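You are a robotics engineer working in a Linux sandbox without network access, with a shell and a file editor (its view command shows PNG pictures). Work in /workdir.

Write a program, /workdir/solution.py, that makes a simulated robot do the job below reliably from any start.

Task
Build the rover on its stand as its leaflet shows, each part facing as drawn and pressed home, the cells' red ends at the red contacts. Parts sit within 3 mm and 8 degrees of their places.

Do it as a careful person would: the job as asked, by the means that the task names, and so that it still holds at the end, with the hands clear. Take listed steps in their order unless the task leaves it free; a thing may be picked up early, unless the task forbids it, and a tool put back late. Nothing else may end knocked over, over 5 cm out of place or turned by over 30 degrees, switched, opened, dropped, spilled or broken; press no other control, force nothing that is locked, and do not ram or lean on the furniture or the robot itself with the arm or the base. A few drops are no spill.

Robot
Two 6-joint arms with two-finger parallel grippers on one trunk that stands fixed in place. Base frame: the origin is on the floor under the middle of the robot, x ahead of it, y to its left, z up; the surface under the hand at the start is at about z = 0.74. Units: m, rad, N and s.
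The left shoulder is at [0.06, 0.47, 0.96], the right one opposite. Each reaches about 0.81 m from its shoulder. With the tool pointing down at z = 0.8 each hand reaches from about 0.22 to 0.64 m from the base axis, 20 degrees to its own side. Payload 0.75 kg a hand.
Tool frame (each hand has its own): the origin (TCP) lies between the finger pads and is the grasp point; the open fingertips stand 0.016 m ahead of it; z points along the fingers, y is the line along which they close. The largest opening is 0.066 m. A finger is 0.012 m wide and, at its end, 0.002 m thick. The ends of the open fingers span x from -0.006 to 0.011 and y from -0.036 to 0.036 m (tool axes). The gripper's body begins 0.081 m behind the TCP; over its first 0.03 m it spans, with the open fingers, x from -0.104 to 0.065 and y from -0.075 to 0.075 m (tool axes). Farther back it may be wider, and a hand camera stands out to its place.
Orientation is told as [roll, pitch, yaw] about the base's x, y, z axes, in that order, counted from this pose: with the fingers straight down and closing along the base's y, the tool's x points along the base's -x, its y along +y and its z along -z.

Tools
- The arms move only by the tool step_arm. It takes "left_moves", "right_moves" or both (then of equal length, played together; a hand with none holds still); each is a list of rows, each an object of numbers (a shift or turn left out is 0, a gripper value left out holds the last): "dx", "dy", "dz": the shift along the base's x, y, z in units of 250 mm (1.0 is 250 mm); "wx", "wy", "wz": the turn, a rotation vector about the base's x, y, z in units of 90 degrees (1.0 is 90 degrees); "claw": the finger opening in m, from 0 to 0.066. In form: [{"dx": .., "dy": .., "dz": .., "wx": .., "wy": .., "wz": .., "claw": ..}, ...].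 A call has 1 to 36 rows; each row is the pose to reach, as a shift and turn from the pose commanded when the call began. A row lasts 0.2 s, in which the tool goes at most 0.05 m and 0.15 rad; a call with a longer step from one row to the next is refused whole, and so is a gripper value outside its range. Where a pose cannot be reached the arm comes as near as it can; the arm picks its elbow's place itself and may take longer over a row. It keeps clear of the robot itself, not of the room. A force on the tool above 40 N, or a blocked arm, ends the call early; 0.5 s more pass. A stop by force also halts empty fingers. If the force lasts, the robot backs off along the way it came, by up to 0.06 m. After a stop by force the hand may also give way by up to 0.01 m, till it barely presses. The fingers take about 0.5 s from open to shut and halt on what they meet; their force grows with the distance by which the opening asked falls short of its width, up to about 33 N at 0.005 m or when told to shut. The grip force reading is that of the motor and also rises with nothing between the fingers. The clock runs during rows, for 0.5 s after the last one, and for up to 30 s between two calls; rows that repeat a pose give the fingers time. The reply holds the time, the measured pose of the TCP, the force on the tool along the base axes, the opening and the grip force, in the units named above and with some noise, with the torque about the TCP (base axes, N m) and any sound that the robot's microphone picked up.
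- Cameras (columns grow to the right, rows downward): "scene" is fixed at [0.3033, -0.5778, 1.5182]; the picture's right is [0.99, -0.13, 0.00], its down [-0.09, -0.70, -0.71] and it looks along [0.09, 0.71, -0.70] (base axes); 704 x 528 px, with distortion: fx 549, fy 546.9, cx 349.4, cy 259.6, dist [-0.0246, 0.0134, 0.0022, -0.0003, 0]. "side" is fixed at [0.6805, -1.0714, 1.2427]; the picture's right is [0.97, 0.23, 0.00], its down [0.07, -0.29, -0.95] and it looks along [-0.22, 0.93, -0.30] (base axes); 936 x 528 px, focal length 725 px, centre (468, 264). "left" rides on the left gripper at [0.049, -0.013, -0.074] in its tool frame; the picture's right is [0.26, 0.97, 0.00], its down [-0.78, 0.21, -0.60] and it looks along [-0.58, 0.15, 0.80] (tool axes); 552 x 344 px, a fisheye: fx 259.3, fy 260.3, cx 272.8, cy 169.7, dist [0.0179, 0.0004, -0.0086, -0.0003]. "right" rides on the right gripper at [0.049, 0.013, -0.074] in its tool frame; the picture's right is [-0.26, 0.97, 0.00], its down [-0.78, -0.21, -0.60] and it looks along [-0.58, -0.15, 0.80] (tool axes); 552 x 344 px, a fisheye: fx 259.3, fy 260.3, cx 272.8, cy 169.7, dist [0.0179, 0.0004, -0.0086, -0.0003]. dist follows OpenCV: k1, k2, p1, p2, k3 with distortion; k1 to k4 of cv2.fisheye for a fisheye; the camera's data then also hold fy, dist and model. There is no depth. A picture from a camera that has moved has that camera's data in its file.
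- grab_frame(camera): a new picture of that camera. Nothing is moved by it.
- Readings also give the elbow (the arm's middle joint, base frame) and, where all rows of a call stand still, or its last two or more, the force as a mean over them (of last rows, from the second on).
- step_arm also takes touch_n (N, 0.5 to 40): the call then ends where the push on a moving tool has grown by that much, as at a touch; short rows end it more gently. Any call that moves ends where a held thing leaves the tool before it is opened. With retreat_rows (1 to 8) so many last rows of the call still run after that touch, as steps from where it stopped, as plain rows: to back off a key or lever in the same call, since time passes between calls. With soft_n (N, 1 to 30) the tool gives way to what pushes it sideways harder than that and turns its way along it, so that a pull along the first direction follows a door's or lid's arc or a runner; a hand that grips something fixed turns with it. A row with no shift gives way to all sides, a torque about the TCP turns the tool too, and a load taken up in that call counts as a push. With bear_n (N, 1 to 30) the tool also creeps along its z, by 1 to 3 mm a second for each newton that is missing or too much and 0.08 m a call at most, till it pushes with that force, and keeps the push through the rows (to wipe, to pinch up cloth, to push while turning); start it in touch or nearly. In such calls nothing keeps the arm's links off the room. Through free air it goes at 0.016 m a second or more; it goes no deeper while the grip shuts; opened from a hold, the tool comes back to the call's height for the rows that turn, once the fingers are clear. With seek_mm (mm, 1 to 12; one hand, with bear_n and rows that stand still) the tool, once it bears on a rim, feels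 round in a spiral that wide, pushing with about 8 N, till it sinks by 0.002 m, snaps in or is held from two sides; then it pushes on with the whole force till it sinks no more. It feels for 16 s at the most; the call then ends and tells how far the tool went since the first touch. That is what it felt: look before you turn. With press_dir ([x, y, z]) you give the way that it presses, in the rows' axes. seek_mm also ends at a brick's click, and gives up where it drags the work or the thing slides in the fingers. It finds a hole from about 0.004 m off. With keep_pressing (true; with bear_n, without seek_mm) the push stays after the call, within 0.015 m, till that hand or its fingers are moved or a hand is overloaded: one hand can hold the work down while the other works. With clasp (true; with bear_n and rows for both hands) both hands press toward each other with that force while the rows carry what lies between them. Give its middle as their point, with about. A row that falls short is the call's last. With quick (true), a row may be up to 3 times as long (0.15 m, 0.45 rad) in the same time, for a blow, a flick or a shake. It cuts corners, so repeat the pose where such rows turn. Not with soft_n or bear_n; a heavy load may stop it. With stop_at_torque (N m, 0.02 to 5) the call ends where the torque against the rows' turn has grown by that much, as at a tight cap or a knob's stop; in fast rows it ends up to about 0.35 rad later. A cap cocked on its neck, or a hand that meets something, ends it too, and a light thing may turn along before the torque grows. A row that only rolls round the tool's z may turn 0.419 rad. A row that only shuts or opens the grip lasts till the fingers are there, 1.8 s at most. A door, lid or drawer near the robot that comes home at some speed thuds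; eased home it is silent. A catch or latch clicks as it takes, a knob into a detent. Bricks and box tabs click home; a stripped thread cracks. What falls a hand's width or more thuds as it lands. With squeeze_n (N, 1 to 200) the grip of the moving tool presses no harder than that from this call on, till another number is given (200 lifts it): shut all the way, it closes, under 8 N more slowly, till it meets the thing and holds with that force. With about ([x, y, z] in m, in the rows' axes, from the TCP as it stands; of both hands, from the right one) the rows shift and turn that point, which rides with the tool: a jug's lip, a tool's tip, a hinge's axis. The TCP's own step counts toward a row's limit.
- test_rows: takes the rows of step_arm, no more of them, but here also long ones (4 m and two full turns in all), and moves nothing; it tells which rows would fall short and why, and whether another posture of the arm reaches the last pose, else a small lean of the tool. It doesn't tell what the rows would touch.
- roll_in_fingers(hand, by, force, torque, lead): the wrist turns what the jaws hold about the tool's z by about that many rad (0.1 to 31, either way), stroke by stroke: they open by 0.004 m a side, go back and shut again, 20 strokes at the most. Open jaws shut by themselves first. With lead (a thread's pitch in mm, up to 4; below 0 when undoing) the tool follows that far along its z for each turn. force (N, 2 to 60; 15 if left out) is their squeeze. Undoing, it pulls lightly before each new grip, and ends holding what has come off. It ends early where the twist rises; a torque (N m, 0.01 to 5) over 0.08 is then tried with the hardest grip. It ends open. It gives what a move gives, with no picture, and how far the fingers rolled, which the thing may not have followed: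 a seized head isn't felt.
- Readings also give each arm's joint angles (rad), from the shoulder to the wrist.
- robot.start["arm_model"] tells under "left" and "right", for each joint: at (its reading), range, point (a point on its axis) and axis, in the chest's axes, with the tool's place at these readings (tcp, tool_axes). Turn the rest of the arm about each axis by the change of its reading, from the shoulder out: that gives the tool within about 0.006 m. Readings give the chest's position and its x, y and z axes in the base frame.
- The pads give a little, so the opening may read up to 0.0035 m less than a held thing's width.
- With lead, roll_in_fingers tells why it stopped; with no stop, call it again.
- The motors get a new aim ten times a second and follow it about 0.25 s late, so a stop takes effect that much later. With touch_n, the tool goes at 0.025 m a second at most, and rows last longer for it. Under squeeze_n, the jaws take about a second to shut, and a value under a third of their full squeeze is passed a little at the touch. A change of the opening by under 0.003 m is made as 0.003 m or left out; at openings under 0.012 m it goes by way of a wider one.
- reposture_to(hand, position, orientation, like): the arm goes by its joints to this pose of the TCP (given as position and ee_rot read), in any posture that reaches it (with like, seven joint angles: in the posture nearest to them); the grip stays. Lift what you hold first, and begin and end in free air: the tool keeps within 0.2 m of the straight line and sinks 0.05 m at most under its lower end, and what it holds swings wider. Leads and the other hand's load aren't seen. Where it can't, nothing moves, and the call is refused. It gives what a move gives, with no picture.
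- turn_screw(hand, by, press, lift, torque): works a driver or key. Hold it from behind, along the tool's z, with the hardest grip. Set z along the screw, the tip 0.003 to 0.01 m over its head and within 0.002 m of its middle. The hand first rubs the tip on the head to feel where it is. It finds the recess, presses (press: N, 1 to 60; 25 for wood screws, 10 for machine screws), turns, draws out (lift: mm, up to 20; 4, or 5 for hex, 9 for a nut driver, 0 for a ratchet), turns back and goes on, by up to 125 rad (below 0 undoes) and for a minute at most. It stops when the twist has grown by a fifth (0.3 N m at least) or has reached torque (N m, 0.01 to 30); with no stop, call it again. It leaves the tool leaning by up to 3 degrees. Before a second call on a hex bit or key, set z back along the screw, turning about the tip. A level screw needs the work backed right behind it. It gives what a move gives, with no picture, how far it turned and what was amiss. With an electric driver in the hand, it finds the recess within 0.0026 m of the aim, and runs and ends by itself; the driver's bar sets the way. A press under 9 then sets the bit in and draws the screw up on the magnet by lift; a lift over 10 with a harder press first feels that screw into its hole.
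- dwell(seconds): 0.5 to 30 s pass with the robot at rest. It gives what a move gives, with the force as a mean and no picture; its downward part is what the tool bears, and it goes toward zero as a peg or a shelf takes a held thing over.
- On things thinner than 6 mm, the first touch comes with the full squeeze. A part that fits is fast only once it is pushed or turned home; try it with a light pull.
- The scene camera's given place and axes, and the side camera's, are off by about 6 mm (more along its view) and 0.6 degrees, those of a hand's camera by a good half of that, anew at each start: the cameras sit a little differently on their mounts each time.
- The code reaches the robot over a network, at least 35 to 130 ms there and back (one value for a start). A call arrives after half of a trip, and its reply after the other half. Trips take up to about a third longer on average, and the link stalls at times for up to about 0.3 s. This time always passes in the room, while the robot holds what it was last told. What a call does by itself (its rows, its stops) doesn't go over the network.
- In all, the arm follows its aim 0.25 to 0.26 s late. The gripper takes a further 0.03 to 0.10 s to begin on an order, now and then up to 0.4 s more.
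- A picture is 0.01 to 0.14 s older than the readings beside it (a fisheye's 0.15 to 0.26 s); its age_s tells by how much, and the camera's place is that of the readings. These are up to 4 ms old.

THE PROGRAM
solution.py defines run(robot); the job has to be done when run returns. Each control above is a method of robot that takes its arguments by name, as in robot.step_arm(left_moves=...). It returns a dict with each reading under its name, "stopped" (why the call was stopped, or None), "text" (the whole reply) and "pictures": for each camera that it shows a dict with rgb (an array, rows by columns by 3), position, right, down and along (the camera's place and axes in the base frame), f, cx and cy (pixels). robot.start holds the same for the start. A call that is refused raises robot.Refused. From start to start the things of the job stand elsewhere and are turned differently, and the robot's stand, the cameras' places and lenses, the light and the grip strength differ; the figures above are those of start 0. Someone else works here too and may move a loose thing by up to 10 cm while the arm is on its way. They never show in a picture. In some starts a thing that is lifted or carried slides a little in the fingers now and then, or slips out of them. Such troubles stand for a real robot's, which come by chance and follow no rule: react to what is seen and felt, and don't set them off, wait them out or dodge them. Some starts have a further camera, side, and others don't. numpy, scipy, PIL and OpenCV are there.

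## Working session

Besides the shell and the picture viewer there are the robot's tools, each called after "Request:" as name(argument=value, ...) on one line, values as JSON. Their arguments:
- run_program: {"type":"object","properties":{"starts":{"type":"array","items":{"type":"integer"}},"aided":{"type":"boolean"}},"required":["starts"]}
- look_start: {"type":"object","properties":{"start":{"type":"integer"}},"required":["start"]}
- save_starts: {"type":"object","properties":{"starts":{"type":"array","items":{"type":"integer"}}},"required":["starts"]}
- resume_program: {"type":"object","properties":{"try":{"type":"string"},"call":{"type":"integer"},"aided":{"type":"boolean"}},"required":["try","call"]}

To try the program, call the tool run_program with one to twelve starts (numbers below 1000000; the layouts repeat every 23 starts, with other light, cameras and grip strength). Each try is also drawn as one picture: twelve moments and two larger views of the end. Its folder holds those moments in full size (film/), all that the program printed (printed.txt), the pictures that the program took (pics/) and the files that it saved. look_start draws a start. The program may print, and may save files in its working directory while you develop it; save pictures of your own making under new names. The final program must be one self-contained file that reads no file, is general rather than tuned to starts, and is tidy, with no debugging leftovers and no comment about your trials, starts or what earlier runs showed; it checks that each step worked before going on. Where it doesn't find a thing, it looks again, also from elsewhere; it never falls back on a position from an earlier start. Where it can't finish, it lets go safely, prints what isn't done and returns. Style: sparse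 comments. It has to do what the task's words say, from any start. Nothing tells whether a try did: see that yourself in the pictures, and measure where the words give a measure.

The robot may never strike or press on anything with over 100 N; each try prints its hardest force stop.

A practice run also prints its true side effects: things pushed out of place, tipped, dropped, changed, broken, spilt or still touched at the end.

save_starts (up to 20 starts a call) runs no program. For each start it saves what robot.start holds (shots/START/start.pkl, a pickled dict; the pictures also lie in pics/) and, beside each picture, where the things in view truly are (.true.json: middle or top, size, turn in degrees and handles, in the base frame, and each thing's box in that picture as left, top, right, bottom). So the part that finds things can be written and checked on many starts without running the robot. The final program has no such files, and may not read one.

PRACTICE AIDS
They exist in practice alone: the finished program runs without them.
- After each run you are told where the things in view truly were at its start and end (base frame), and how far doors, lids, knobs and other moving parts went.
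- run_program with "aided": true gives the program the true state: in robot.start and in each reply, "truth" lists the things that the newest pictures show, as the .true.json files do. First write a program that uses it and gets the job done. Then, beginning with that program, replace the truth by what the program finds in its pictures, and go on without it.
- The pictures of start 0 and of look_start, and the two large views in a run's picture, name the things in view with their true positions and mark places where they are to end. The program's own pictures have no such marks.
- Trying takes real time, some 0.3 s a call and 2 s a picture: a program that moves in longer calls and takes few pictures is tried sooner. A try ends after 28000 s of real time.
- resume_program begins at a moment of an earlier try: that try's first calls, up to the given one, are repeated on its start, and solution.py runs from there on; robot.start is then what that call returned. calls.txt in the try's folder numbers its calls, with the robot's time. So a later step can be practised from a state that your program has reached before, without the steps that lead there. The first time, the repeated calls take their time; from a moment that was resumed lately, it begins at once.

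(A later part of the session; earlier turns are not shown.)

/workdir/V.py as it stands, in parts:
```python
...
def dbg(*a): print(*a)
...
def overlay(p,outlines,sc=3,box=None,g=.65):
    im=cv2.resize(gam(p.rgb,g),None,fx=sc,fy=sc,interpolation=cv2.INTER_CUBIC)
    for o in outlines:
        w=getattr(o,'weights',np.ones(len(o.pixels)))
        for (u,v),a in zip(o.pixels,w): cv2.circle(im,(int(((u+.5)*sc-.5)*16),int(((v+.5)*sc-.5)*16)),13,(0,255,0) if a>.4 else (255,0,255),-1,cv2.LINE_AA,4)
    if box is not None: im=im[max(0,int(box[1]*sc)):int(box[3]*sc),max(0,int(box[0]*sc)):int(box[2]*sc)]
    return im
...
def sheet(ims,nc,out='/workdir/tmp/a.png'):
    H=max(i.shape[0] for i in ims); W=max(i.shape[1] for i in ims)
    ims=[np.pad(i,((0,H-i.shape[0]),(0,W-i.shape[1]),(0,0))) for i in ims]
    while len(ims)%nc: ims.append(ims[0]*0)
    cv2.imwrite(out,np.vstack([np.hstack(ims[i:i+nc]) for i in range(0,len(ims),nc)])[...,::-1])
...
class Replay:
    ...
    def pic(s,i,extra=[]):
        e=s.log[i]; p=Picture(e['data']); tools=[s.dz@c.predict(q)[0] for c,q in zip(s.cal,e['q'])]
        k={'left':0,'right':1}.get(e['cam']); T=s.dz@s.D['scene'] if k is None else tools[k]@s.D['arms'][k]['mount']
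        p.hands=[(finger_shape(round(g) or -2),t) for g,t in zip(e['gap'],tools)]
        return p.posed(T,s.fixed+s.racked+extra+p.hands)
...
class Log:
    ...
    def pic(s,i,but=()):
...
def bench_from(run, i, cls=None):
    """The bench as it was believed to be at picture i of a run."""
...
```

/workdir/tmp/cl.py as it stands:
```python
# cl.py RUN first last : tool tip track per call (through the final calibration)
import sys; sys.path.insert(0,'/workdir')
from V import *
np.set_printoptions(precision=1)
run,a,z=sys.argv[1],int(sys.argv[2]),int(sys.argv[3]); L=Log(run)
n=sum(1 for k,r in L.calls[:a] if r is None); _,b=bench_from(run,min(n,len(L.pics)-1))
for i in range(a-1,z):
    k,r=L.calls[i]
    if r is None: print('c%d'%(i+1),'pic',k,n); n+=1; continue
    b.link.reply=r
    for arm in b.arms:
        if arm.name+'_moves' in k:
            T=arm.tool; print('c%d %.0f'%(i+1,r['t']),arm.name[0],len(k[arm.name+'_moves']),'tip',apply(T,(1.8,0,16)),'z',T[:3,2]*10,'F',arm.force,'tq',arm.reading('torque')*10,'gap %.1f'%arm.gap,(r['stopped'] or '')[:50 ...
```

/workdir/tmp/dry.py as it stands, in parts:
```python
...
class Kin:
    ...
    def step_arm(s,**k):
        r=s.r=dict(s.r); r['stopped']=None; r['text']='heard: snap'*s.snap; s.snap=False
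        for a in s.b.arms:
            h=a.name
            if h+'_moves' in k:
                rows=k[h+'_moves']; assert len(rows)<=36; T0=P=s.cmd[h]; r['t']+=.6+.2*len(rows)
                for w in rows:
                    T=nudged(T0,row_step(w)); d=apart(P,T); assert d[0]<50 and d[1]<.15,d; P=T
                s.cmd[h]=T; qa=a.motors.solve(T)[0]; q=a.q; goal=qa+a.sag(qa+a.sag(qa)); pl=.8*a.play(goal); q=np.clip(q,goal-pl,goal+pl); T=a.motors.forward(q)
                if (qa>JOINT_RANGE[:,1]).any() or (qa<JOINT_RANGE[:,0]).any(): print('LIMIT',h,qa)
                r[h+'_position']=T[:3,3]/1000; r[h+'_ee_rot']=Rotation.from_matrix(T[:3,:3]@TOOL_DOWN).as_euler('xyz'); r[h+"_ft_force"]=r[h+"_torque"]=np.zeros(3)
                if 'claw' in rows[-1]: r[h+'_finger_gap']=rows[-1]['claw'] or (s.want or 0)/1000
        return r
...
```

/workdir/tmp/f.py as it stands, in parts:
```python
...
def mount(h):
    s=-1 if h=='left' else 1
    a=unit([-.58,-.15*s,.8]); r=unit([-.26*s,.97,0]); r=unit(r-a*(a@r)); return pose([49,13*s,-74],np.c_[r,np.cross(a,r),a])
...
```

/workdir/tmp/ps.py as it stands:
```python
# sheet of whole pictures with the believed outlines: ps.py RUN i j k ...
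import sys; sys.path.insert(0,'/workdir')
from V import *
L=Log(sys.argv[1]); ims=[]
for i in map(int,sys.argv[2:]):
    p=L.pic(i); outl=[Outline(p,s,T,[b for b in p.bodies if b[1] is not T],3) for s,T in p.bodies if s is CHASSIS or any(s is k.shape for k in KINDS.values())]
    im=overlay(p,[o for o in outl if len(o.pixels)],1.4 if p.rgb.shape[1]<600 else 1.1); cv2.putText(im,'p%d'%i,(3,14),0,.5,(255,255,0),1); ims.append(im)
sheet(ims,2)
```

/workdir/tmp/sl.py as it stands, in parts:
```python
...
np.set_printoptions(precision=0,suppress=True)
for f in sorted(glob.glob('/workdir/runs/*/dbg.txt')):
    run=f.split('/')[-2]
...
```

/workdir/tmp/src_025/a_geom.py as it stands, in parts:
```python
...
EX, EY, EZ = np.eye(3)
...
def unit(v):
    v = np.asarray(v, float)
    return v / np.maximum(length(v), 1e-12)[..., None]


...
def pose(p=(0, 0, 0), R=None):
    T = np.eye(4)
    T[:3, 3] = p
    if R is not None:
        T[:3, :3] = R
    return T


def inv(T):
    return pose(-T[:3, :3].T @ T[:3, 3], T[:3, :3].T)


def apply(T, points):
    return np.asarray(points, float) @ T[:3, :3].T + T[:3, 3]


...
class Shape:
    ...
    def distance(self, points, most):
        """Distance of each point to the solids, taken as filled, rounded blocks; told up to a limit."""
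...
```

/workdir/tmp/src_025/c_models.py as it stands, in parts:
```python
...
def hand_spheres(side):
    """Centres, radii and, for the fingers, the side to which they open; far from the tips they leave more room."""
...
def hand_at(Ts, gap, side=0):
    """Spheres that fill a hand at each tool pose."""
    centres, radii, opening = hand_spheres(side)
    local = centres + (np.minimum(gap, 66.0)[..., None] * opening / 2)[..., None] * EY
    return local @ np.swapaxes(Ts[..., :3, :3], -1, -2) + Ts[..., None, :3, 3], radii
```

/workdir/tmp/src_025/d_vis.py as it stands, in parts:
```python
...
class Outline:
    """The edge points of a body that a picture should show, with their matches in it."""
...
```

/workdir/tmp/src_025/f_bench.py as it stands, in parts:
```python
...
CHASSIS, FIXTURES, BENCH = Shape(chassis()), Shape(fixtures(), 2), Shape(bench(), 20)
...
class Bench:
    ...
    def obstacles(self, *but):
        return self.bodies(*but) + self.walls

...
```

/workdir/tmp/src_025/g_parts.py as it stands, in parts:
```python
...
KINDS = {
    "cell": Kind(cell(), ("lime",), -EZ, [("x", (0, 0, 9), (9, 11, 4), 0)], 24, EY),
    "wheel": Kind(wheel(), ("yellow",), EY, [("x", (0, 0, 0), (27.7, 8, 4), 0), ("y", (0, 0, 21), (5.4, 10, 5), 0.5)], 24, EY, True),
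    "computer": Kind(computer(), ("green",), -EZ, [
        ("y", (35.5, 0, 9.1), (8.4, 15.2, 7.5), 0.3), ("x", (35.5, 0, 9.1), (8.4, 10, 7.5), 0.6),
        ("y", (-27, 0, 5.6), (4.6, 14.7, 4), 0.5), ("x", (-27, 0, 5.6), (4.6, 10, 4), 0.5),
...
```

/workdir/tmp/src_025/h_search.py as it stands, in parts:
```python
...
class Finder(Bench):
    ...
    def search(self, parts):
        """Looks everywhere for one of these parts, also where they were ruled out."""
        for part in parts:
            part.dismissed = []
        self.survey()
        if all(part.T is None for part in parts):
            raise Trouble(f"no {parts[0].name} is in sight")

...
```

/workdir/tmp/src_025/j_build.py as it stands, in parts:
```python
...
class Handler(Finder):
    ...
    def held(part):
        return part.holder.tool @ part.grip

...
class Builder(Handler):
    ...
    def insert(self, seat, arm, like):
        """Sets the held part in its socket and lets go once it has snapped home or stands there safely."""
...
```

View /workdir/tmp/a.png

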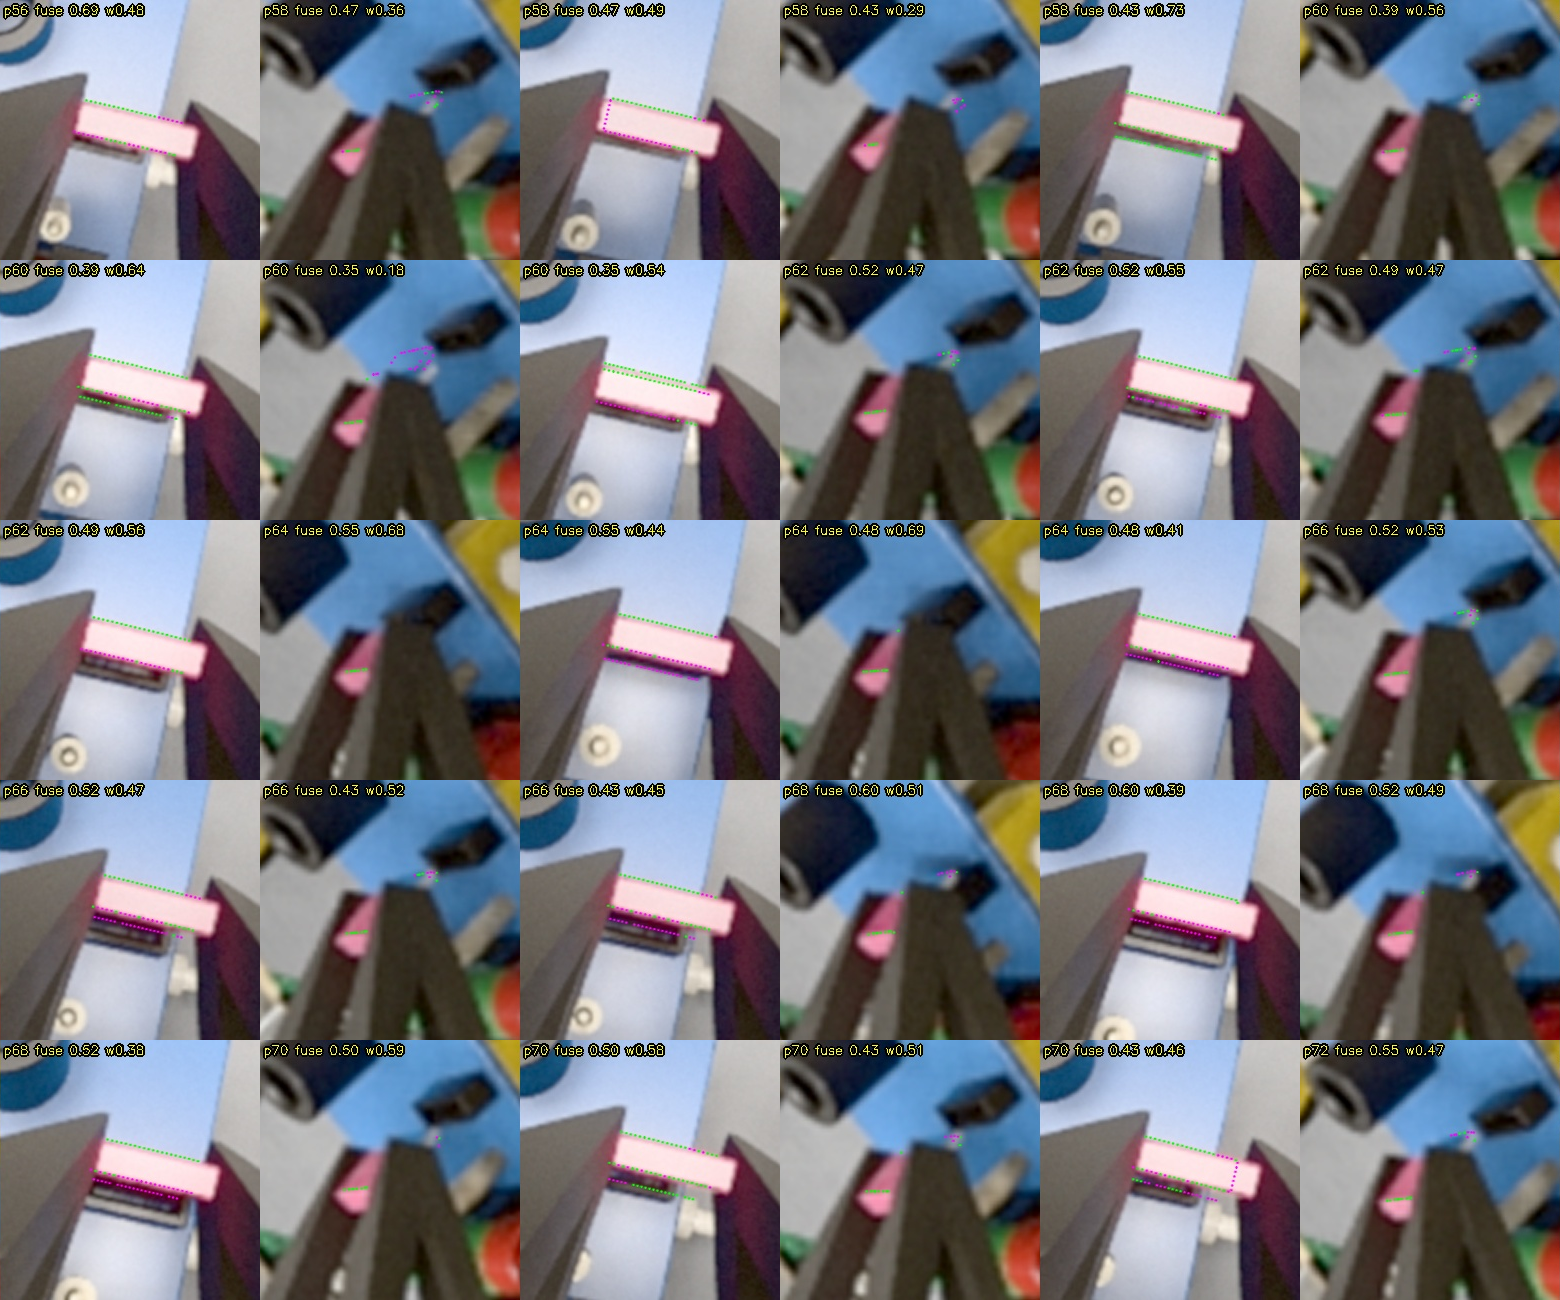

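```bash
cd /workdir; cat > tmp/pe.py <<'E'
# pecks: outcome against the holder camera's angle to the push
import sys,glob,re,collections; sys.path.insert(0,'/workdir')
from V import *
S=collections.defaultdict(list)
for f in sorted(glob.glob('/workdir/runs/*/dbg.txt')):
    run=f.split('/')[-2]
    if int(run[:3])<18 or run[:3] in('023','024'): continue
    T=[re.sub(' +',' ',l).strip() for l in open(f)]
    try: L=Log(run)
    except Exception: continue
    for i,l in enumerate(T):
        m=re.search(r'p(\d+) peck (.*) (\d)$',l)
        if not m: continue
        e=L.pics[int(m[1])]; held=[(n,h,g) for n,_,h,g,s in e['parts'] if h]
        if not held: continue
        n,h,g=held[0]; mount=L.D['arms'][h=='right']['mount']
        k=KINDS[n]; eye=apply(inv(g),mount[:3,3])-k.tip; ax=EY if n=='wheel' else EZ
        a=np.degrees(np.arccos(abs(unit(eye)@ax)))
        out='?'
        for x in T[i+1:i+60]:
            if 'heard: snap' in x: out='snap'; break
            if ' after ' in x: out='perch'; break
            if ' peck ' in x or '!!' in x: out='miss'; break
        sc=[x for x in T[:i] if ' watch ' in x][-1].split('gap')[0].split()[-1]
        S[n].append((run[:11],int(m[3]),round(a),out,sc))
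for n,v in S.items():
    print(n,len(v),dict(collections.Counter(x[3] for x in v)))
    for lo,hi in((0,15),(15,30),(30,50),(50,91)):
        w=[x for x in v if lo<=x[2]<hi and x[1]==0]
        if w: print('    first pecks %d-%d:'%(lo,hi),len(w),'miss',[(x[0][:3]+x[0][9:],x[2],x[4]) for x in w if x[3]=='miss'])
E
OMP_NUM_THREADS=1 python tmp/pe.py
```

```text
cell 67 {'snap': 63, 'perch': 2, 'miss': 2}
    first pecks 15-30: 10 miss [('02265', 27, '1.04')]
    first pecks 30-50: 22 miss []
    first pecks 50-91: 33 miss []
fuse 53 {'snap': 31, 'miss': 22}
    first pecks 0-15: 21 miss [('0189', 7, '0.58'), ('01936', 8, '0.40'), ('01936', 10, '0.53'), ('02260', 9, '0.68'), ('02571', 7, '0.75'), ('02581', 8, '0.52'), ('02581', 10, '0.29'), ('02582', 13, '0.74')]
    first pecks 30-50: 5 miss []
    first pecks 50-91: 12 miss []
lamp 82 {'perch': 2, 'snap': 62, 'miss': 18}
    first pecks 0-15: 2 miss []
    first pecks 15-30: 23 miss []
    first pecks 30-50: 30 miss [('01916', 44, '0.69'), ('01916', 36, '0.66')]
    first pecks 50-91: 15 miss [('01812', 54, '0.70'), ('01812', 52, '0.65'), ('01812', 52, '0.74'), ('01812', 54, '0.64')]
computer 32 {'perch': 4, 'snap': 28}
    first pecks 0-15: 2 miss []
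    first pecks 15-30: 11 miss []
    first pecks 30-50: 14 miss []
    first pecks 50-91: 5 miss []
heat sink 32 {'snap': 32}
    first pecks 0-15: 7 miss []
    first pecks 15-30: 9 miss []
    first pecks 30-50: 3 miss []
    first pecks 50-91: 13 miss []
motor board 31 {'snap': 31}
    first pecks 0-15: 5 miss []
    first pecks 15-30: 4 miss []
    first pecks 30-50: 7 miss []
    first pecks 50-91: 15 miss []
scanner 31 {'snap': 31}
    first pecks 15-30: 1 miss []
    first pecks 30-50: 26 miss []
    first pecks 50-91: 4 miss []
bumper 33 {'snap': 31, 'miss': 1, 'perch': 1}
    first pecks 0-15: 3 miss [('02266', 8, '0.90')]
    first pecks 15-30: 18 miss []
    first pecks 30-50: 8 miss []
    first pecks 50-91: 3 miss []
range sensor 53 {'snap': 30, 'miss': 23}
    first pecks 0-15: 9 miss [('01812', 8, '0.57'), ('01812', 8, '0.55'), ('01812', 8, '0.54'), ('01932', 14, '1.19')]
    first pecks 15-30: 7 miss []
    first pecks 30-50: 13 miss []
    first pecks 50-91: 8 miss [('01812', 57, '0.86'), ('01812', 57, '0.85'), ('01812', 57, '0.89'), ('01812', 57, '0.89')]
mast 46 {'miss': 16, 'snap': 30}
    first pecks 0-15: 6 miss [('01925', 7, '0.60')]
    first pecks 15-30: 2 miss [('02571', 21, '0.56')]
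    first pecks 30-50: 1 miss []
    first pecks 50-91: 25 miss [('0181', 56, '0.10'), ('01925', 55, '0.60'), ('01925', 58, '0.60'), ('01936', 87, '-0.22'), ('01936', 75, '-0.15')]
wheel 205 {'snap': 114, 'perch': 6, 'miss': 82, '?': 3}
    first pecks 0-15: 78 miss [('0182', 9, '0.98'), ('0182', 9, '0.98'), ('0182', 8, '0.97'), ('0182', 9, '1.01'), ('01822', 9, '0.95'), ('01822', 9, '0.89'), ('01822', 9, '0.96'), ('01822', 8, '1.02'), ('01916', 8, '1.56'), ('01925', 9, '0.47'), ('01925', 9, '1.41'), ('01925', 9, '1.23'), ('01925', 10, '1.27'), ('02265', 10, '1.47')]
    first pecks 15-30: 6 miss [('02570', 16, '1.29')]
    first pecks 30-50: 1 miss []
    first pecks 50-91: 62 miss [('0182', 72, '0.76'), ('0182', 74, '0.82'), ('01822', 74, '0.76'), ('01822', 76, '0.85'), ('01822', 78, '0.72'), ('01822', 80, '0.89'), ('0183', 75, '0.96'), ('0189', 75, '0.62'), ('0189', 76, '0.72'), ('0189', 77, '0.68'), ('0189', 78, '0.76'), ('01918', 73, '1.19'), ('01925', 77, '1.16'), ('01925', 78, '0.76'), ('01925', 76, '1.08')]
```

```bash
cd /workdir; sed -E 's/np\.float64\(([0-9.]{1,4})[0-9e-]*\)/\1/g; s/ +/ /g' runs/025_start70/dbg.txt | awk '$1>2190 && $1<2420' | grep -v -E "eyes|lift" | cut -c1-150 | head -70; grep -B3 "no free way" runs/02[2-5]*/dbg.txt | grep -E "pick|next|free" | sed -E 's/np\.float64\(([0-9.]{1,4})[0-9e-]*\)/\1/g; s/ +/ /g' | cut -c1-150
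```

```text
2196 c1237 p343 slid -0.3
2196 c1239 p345 after wheel True 1 1.60 [-0.2 0.1 -0.1] 0.4 w [4.7] rss 789
2208 c1244 p347 examine wheel [1.3 1.3 1.2] [] (1.38, 0.02)
2208 c1244 p347 lies wheel 304.6 0.4 0
2208 c1244 p347 pick wheel left cost 6.8 (0, 0) 55.4 [ 0. -0.7 -0.7] [0. 0. 0.] sunk 0.2 
2224 c1254 p348 closed wheel [-0.2 0.4] gap 53.1 of 55.4 32.7
2226 c1256 p349 grip wheel 1.06 gap 53.1 [ 0.6 0.2 -0.8 0.1 -0.3 0.2] 
2226 c1256 p349 next wheel left [('finish', inf), ('hand_over', 7.9), ('set_down', 6.3)]
2226 c1256 p349 !! no free way for the arm
2226 c1257 p350 grip wheel 1.09 gap 53.1 [ 0.3 0. -0.4 -0. -0. -0.1] 
2226 c1257 p350 next wheel left [('finish', inf), ('hand_over', 7.5), ('set_down', 7.2)]
2241 c1260 p351 grip wheel 1.03 gap 53.1 [ 0.2 0. -0.4 0.1 0.2 0.2] 
2259 c1270 p353 examine wheel [2. 2. 1.7] [] (1.01, 0.03)
2259 c1270 p353 lies wheel 157.2 89.9 0
2264 c1271 p353 pick wheel right cost 1.1 (0, 0) 55.4 [ 0.1 -1. -0.2] [-0.3 -2.7 0.5] sunk 1.2 
2280 c1281 p354 closed wheel [ 0.3 -0.2] gap 54.5 of 55.4 33.0
2282 c1283 p355 grip wheel 2.13 gap 54.5 [-0. -0. 0.1 0.4 -0.1 -0.1] 
2282 c1283 p355 next wheel right [('finish', 0.2)]
2293 c1286 p356 grip wheel 1.58 gap 54.4 [-0. 0. 0.1 -0.1 0.8 0.9] 
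2293 c1287 p356 ~ stopped in row 3 (right hand): the force on the tool passed its limit at 49 N (the readings are from after the stop); the commanded 
2295 c1287 p356 !! the arm was stopped on its way
2295 c1288 p357 grip wheel 1.56 gap 54.5 [-0. -0. 0.1 0.1 0.1 -0.5] 
2295 c1288 p357 next wheel right [('finish', 0.2)]
2297 c1290 p358 grip wheel 1.58 gap 54.4 [-0. -0. 0. 0.3 -0. -1.2] 
2305 c1293 p359 slid -0.8
2305 c1294 p360 watch wheel 1.29 gap 54.5 [ 0.3 0.1 -0.1 0.1 -0.2 -0.7] 
2305 c1294 p360 peck wheel 0
2305 c1294 p360 feel [ 3.1 -29.8 7.3] push -18.5 [-2.5 -1.7 1.7]
2312 c1297 p362 watch wheel 1.51 gap 54.5 [-0.4 -0. 0.4 0.2 -0.2 0.3] 
2312 c1297 p362 unsnapped wheel [ 3.2 -29.4 7.5 1. -1.9 -0.4]
2322 c1302 p364 watch wheel 1.31 gap 54.5 [ 0.4 0. -0.2 -0.4 0.2 0.2] 
2322 c1302 p364 peck wheel 1
2325 c1303 p364 feel [ 3.9 -29.6 8.1] push 6.6 [-14.1 -16.2 21.1]
2331 c1307 p366 watch wheel 1.45 gap 54.5 [-0.3 0. 0.1 0.1 -0.3 1.1] 
2331 c1307 p366 unsnapped wheel [ 4.1 -29.3 8.5 0.9 1. -0.3]
2336 c1310 p366 ~ stopped in row 2 (right hand): the force on the tool passed its limit at 40 N (the readings are from after the stop); the commanded 
2343 c1312 p367 slid -0.2
2343 c1313 p368 watch wheel 1.25 gap 54.5 [ 0.1 -0. 0. -0.1 -0. -0.2] 
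2343 c1313 p368 peck wheel 2
2343 c1313 p368 feel [ 3.8 -32.3 7.7] push -19.0 [-3.3 -2.5 2.2]
2349 c1316 p370 watch wheel 1.53 gap 54.5 [-0.1 -0.1 -0.2 -0.3 0. 1.3] 
2349 c1316 p370 unsnapped wheel [ 3.1 -32.4 7.1 0.3 3.4 0.1]
2352 c1317 p370 !! the wheel doesn't go in
2352 c1318 p371 grip wheel 1.71 gap 54.5 [-0. -0. 0. 0.3 0.3 -0.4] 
2363 c1322 p372 grip wheel 1.80 gap 54.5 [-0. 0. -0. -0.2 -0.3 -0.9] 
2378 c1333 p374 examine wheel [2. 1.9 1.8] [] (0.96, 0.02)
2378 c1333 p374 lies wheel 230.1 89.9 0
2378 c1333 p374 pick wheel right cost 1.2 (0, 0) 55.4 [-0.4 -0.9 -0.4] [0. 0. 0.] sunk 0.6 
2393 c1344 p375 closed wheel [ 0.8 -0.3] gap 53.3 of 55.4 32.9
2395 c1346 p376 grip wheel 1.39 gap 53.3 [-0.2 -0.1 -0.2 -0.4 0.1 -0.2] 
2395 c1346 p376 next wheel right [('finish', 1.1)]
2416 c1352 p377 grip wheel 2.02 gap 53.3 [-0.1 -0. -0. 1. 0.5 -1.5] 
runs/022_start66/dbg.txt-1458 c919 p200 next wheel left [('finish', inf), ('hand_over', 7.5), ('set_down', 6.3)]
runs/022_start66/dbg.txt:1458 c919 p200 !! no free way for the arm
runs/022_start66/dbg.txt-1458 c920 p201 next wheel left [('finish', inf), ('hand_over', 7.4), ('set_down', 6.0)]
runs/022_start66/dbg.txt:1458 c920 p201 !! no free way for the arm
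runs/025_start70/dbg.txt-2226 c1256 p349 next wheel left [('finish', inf), ('hand_over', 7.9), ('set_down', 6.3)]
runs/025_start70/dbg.txt:2226 c1256 p349 !! no free way for the arm
runs/025_start91/dbg.txt-2347 c1297 p363 next wheel left [('finish', inf), ('hand_over', 7.5), ('set_down', 6.5)]
runs/025_start91/dbg.txt:2347 c1297 p363 !! no free way for the arm
runs/025_start91/dbg.txt-2412 c1329 p369 next wheel right [('finish', 0.9)]
runs/025_start91/dbg.txt:2412 c1329 p369 !! no free way for the arm
```

```bash
cd /workdir; python tmp/cl.py 025_start70 1283 1289 | cut -c1-190; python tmp/ps.py 025_start70 355 356 357 359 361 365; sed -E 's/np\.float64\(([0-9.]{1,4})[0-9e-]*\)/\1/g; s/ +/ /g' runs/025_start70/dbg.txt | awk '$1>2415 && $1<2470' | grep -v -E "eyes|lift" | cut -c1-150 | head -20
```

```text
c1283 pic right 356
c1284 2289 r 20 tip [-125.5 -270.1  307.2] z [ 0.6  5.4 -8.4] F [1.6 0.1 1. ] tq [-0.3 -0.8 -0.6] gap 54.5 
c1285 2293 r 18 tip [-50.1 -86.3  48.2] z [-1.5  9.7 -2.1] F [-20.4 -15.1  23.8] tq [-18.9  -1.4 -16.4] gap 54.4 
c1286 pic right 357
c1287 2295 r 4 tip [-50.2 -84.6  49.6] z [-1.6  9.7 -2. ] F [-3.8 -2.7  5.9] tq [-5.7 -0.6 -4.6] gap 54.5 stopped in row 3 (right hand): the force on the to
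c1288 pic right 358
c1289 2297 r 2 tip [-50.3 -84.6  48.8] z [-1.5  9.7 -2. ] F [-17.7 -12.6  16.2] tq [-14.4   1.5 -14.7] gap 54.4 
2416 c1352 p377 grip wheel 2.02 gap 53.3 [-0.1 -0. -0. 1. 0.5 -1.5] 
2422 c1356 p379 watch wheel 1.37 gap 53.3 [ 0.4 0.2 -0.6 -0.8 -0.2 0.9] 
2422 c1356 p379 peck wheel 0
2430 c1362 p379 feel [ 1. -10.7 -0.9] push 5.8 [-5.5 -6.9 7. ]
2431 c1363 p379 feel [-1.4 -6.6 0.5] push 1.1 [ 2.8 -2.2 -4.2]
2433 c1364 p379 press [-0.3 2.7 0.3] push 4.8 [ 5.2 -5.9 -4.8] 0
2434 c1365 p379 press [-0.1 5.4 0.4] push 16.0 [ 1.6 -17.1 -0.6] 0
2434 c1366 p379 ~ None heard: snap
2436 c1366 p379 press [0.1 6.1 0.3] push 15.9 [ 4.4 -17. -4. ] 1
2441 c1370 p380 slid -0.5
2441 c1372 p382 after wheel True 2 1.04 [-0.5 -0.1 -0.6] 0.3 w [6.1 4.7] rss 789
2455 c1378 p384 examine wheel [1. 1. 1.] [] (1.90, 0.01)
2455 c1378 p384 lies wheel 207.3 0.1 0
2455 c1378 p384 pick wheel left cost 1.2 (0, 0) 55.4 [-0.7 0.7 -0. ] [0. 0. 0.] sunk 0.0 
```

View /workdir/tmp/a.png

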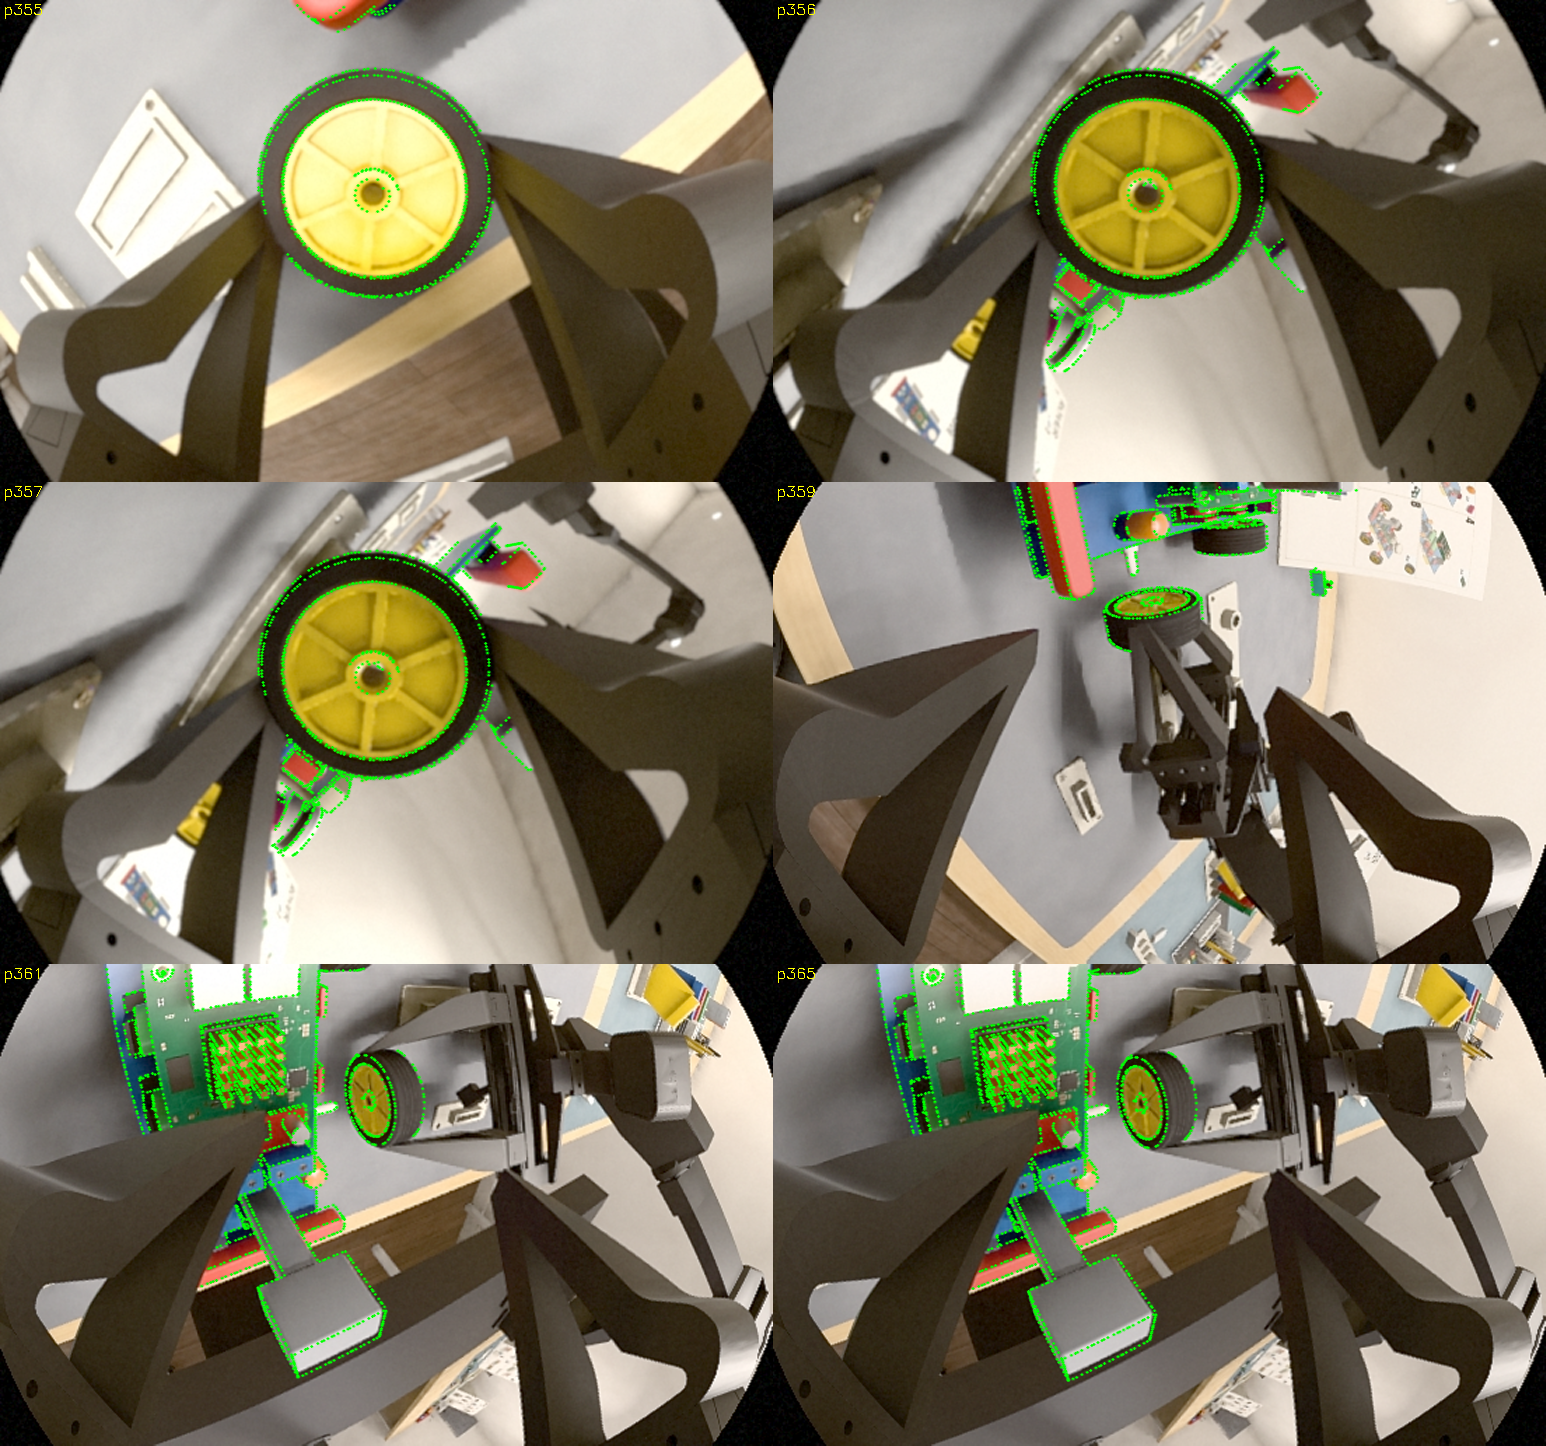

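```bash
cd /workdir; grep -n -A16 "^def fixtures" src/c_models.py; cat > tmp/f70.py <<'E'
import sys; sys.path.insert(0,'/workdir')
from V import *
np.set_printoptions(precision=1,suppress=True)
L,b=bench_from('025_start70',358)
arm=b.arms[1]; T=arm.tool; print(T)
c,r=hand_at(T,np.array(arm.gap),arm.side); loc=hand_spheres(1)[0]
for s,A in b.obstacles():
    d=s.distance(apply(inv(A),c),60)-r
    k=d.argmin()
    if d[k]<25: print(s.middle,A[:3,3],'room %.1f'%d[k],c[k],r[k],loc[k])
for call in (1285,1289,1303):
    rr=L.calls[call-1][1]; F=np.array(rr['right_ft_force']); t=np.array(rr['right_torque']); b.link.reply=rr; T=arm.tool
    p=np.cross(F,t)/(F@F)*1000
    print(F,t,[ (T[:3,3]+p-unit(F)*k).round() for k in (0,20,40,60)], [apply(inv(T),T[:3,3]+p-unit(F)*k).round() for k in (0,20,40,60)])
E
python tmp/f70.py; python - <<'E'
import sys; sys.path.insert(0,'/workdir')
from V import *
L=Log('025_start70')
p=L.pic(361); o=[Outline(p,FIXTURES,pose(),[],3)]
p2=L.pic(356); o2=[Outline(p2,FIXTURES,pose(),[],3)]
p3=L.pic(359); o3=[Outline(p3,FIXTURES,pose(),[],3)]
sheet([overlay(p,o,2.6),overlay(p2,o2,2.6)],1)
E
```

```text
36:def fixtures():
37-    plates = [((7.3, 0), (88, 41.2)), ((-97.5, 159.5), (42, 42)), ((92.1, 239.3), (32, 95)), ((102.1, -224.2), (25, 110)),
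38-              ((-2.7, -224.2), (18, 100)), ((-102.6, -214.2), (13, 35)), ((-67.5, 274.6), (30, 19.5))]
39-    pockets = [((102.1, -224.2), (9.3, 7.8), 16.7), ((102.1, -296.2), (4.3, 8.1), 15.7), ((-2.7, -156.2), (5.9, 16), 12.8),
40-               ((-2.7, -216.2), (4.1, 10.4), 11.7), ((-102.6, -214.2), (5.9, 18.3), 12.8)]
41-    pockets += [((x, 159.8), (12.5, 35.8), 10) for x in (-115.7, -75.7)]
42-    pockets += [((92.2, 171 + 46 * k), (26.5, 13.4), 14) for k in range(4)]
43-    solids = [box("white", at, half, (0, 4)) for at, half in plates]
44-    solids += [box("white", at, half, (4, top), 2.9) for at, half, top in pockets]
45-    solids += [rod("white", (-2.7, y), [(7.0, 4), (7.0, 12.9)], 3.8) for y in (-258.1, -298.1)]
46-    solids += [box("white", (-67.5, y), (30, 4), (4, 10)) for y in (259.1, 289.5)]
47-    return solids + [rod("white", (102.1, -146.2), [(9.8, 4), (9.8, 16.8)], 6.3), box("white", (7.3, 0), (73, 14), (4, 51))]
48-
49-
50-def bench():
51-    return [box("mat", (112.5, 0), (304.5, 393.5), (-1.0, 0), corner=20.0),
52-            box("slate", (112.5, -846), (304.5, 393.5), (-1.0, 0), corner=20.0),
[[ -0.5  -0.8  -0.2 -46.7]
 [ -0.3  -0.    1.  -99.7]
 [ -0.8   0.5  -0.2  53.4]
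 [  0.    0.    0.    1. ]]
[-6.2  0.1 25.5] [0. 0. 0.] room -1.9 [ -10.6 -150.5   25.8] 15.0 [ 17. -17. -49.]
[ 150.  -403.2  -15. ] [0. 0. 0.] room 10.8 [ -10.6 -150.5   25.8] 15.0 [ 17. -17. -49.]
[-20.4 -15.1  23.8] [-1.9 -0.1 -1.6] [array([ -24., -166.,   32.]), array([ -12., -157.,   18.]), array([  -0., -149.,    4.]), array([  12., -140.,   -9.])] [array([ 22., -30., -62.]), array([ 25., -47., -52.]), array([ 29., -65., -42.]), array([ 32., -82., -33.])]
[-17.7 -12.6  16.2] [-1.4  0.1 -1.5] [array([ -25., -167.,   25.]), array([ -12., -158.,   13.]), array([   1., -148.,    1.]), array([  14., -139.,  -11.])] [array([ 29., -32., -63.]), array([ 30., -50., -53.]), array([ 31., -67., -44.]), array([ 31., -85., -34.])]
[-14.1 -16.2  21.1] [-1.8 -0.3 -1.2] [array([ -10., -154.,   26.]), array([  -0., -144.,   12.]), array([   9., -133.,   -2.]), array([  18., -122.,  -16.])] [array([ 22., -38., -57.]), array([ 26., -53., -45.]), array([ 31., -69., -33.]), array([ 35., -84., -21.])]
```

```bash
cd /workdir; cat src/a_zcolours.py; cat tmp/sc.py tmp/sc2.py; grep -n -A8 "^def scanner" src/c_models.py; grep -n -A8 "^def mast" src/c_models.py; ls tmp/*.py | tr '\n' ' '
```

```text
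# ---------------------------------------------------------------- colours

# Against the mat: log brightness and its spread; two hue coordinates, their spread outward and sideways.
COLOURS = dict(
    blue=(-0.04, 0.28, -0.30, -0.54, 0.18, 0.05), black=(-1.10, 0.42, 0.06, 0.10, 0.15, 0.07),
    white=(0.30, 0.32, 0.03, 0.10, 0.06, 0.035), red=(-0.25, 0.38, 0.91, 0.53, 0.30, 0.06),
    yellow=(-0.33, 0.32, 0.22, 0.85, 0.20, 0.05), green=(-0.55, 0.30, -0.63, 0.08, 0.24, 0.06),
    lime=(-0.04, 0.27, -0.53, 0.24, 0.16, 0.05), orange=(-0.06, 0.30, 0.48, 0.70, 0.26, 0.05),
    copper=(-0.50, 0.40, 0.54, 0.63, 0.19, 0.06), pink=(0.18, 0.27, 0.57, 0.14, 0.17, 0.04),
    teal=(0.02, 0.27, -0.57, -0.23, 0.19, 0.04), silver=(0.15, 0.42, 0.03, 0.08, 0.09, 0.06),
    grey=(0.06, 0.32, 0.0, 0.01, 0.04, 0.03), mat=(0.0, 0.22, 0.0, 0.01, 0.04, 0.03),
    wood=(0.31, 0.20, 0.14, 0.29, 0.11, 0.04), blind=(-1.30, 0.37, 0.10, 0.21, 0.10, 0.05),
    paper=(0.30, 0.32, 0.03, 0.10, 0.06, 0.035), slate=(0.12, 0.22, -0.10, -0.07, 0.04, 0.03))
COLOUR_NAMES = list(COLOURS)
TONE_MEANS = np.array([(light, a, b) for light, _, a, b, _, _ in COLOURS.values()])
TONE_SCALES = np.array([rot(EX * np.arctan2(b, a)) / (spread, outward, sideways)
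                        for _, spread, a, b, outward, sideways in COLOURS.values()])


import sys; sys.path.insert(0,'/workdir')
from V import *
run,name=sys.argv[1:3]
L,b,P=survey_pictures(run); X=true_middles(L,name)[0]; print(X)
ims=[]; kind=KINDS[name]
for i,p in enumerate(P):
    if i<9 and i!=0: continue
    c=p.project(X)[0]; h=p.hint(kind.keys)
    im=gam(p.rgb).copy(); im=np.hstack([im,np.dstack([np.uint8(255*np.sqrt(h).clip(0,1))]*3)])
    for dx in (0,p.size[0]): cv2.circle(im,(int(c[0])+dx,int(c[1])),22,(255,0,0),1)
    cv2.putText(im,'p%d'%i,(3,14),0,.5,(255,255,0),1)
    if p.inside(c[None])[0]: ims.append(cv2.resize(im,(980,306 if p.fisheye else 368)))
sheet(ims[:8],2)
import sys; sys.path.insert(0,'/workdir')
from V import *
run,name=sys.argv[1:3]
L,b,P=survey_pictures(run); X=true_middles(L,name)[0]; kind=KINDS[name]
C=Chart(P[9:]+P[:9],b.easel,MAT)
for p in b.parts: p.T=None
value=np.zeros(len(C.points))
k=np.argmin(length(C.points-X*(1,1,0)-(0,0,30)))
for picture,(index,pixels,weight) in zip(C.pictures,C.rays):
    h=sample(picture.hint(kind.keys),pixels); value[index]+=weight*np.sqrt(h)
    if k in index: j=np.flatnonzero(index==k)[0]; print('%.2f w %.2f'%(h[j],weight[j]),picture.grey)
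value=(value/C.weight)**2*(1-C.points[:,2]/400); print(value[k])
V=np.array([cv2.GaussianBlur(l,(0,0),kind.shape.radius/16+.3) for l in value.reshape(C.size)])
print(V.ravel()[k],V.max())
sheet([cv2.resize(np.dstack([np.uint8(255*np.sqrt(l/V.max()))]*3),None,fx=3,fy=3) for l in V[:4]],2)
print(C.spots(kind,[]))
112:def scanner():
113-    return [rod("black", (0, 0), [(6.0, 0), (6.0, 12.0)]),
114-            rod("white", (0, 0), [(21.0, 12.0), (21.0, 21.8)]),
115-            rod("black", (0, 0), [(19.3, 21.8), (19.3, 28.8)]),
116-            rod("white", (0, 0), [(21.0, 28.8), (21.0, 33.8), (19.1, 36.0)])]
117-
118-
119-def bumper():
120-    return [box("black", (0, 0), (2.6, 15.0), (0, 8.0)),
124:def mast():
125-    return [box("grey", (0, 0), (6.0, 4.5), (0, 12.0)),
126-            box("grey", (0, 0), (8.0, 6.6), (12.0, 74.60)),
127-            box("grey", (-2.00, 0), (11.00, 17.0), (74.60, 102.0)),
128-            rod("black", (0, 88.0), [(7.0, -18.0), (7.0, -12.0)], axis="x")]
129-
130-
131-def range_sensor():
132-    return [box("black", (0, 0), (1.2, 5.0), (0, 11.0)),
tmp/ba.py tmp/baw.py tmp/big.py tmp/blk.py tmp/c1.py tmp/c2.py tmp/c3.py tmp/c4.py tmp/c5.py tmp/c6.py tmp/c7.py tmp/c8.py tmp/c9.py tmp/cl.py tmp/crops.py tmp/d1.py tmp/dry.py tmp/e1.py tmp/e19.py tmp/e2.py tmp/e20.py tmp/e3.py tmp/e30.py tmp/e31.py tmp/e32.py tmp/e4.py tmp/ed.py tmp/es.py tmp/f.py tmp/f2.py tmp/f70.py tmp/f81.py tmp/fake.py tmp/flip.py tmp/g.py tmp/h.py tmp/h1.py tmp/k.py tmp/lens.py tmp/lens2.py tmp/m.py tmp/m1.py tmp/mm.py tmp/ms.py tmp/p1.py tmp/pe.py tmp/pk.py tmp/ps.py tmp/q.py tmp/q1.py tmp/q10.py tmp/q11.py tmp/q12.py tmp/q13.py tmp/q14.py tmp/q15.py tmp/q16.py tmp/q17.py tmp/q2.py tmp/q20.py tmp/q21.py tmp/q22.py tmp/q3.py tmp/q4.py tmp/q5.py tmp/q6.py tmp/q7.py tmp/q8.py tmp/q9.py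 tmp/s1.py tmp/s2.py tmp/s3.py tmp/s4.py tmp/s5.py tmp/sag.py tmp/sc.py tmp/sc2.py tmp/sheet.py tmp/sl.py tmp/t1.py tmp/t2.py tmp/t3.py tmp/t4.py tmp/t5.py tmp/t6.py tmp/t7.py tmp/top.py tmp/top2.py tmp/tr.py tmp/tz.py tmp/u1.py tmp/u2.py tmp/u3.py tmp/u4.py tmp/u5.py tmp/u6.py tmp/u7.py tmp/u8.py tmp/v1.py tmp/wh.py tmp/x_cling.py tmp/x_wheel.py tmp/z20.py 
```

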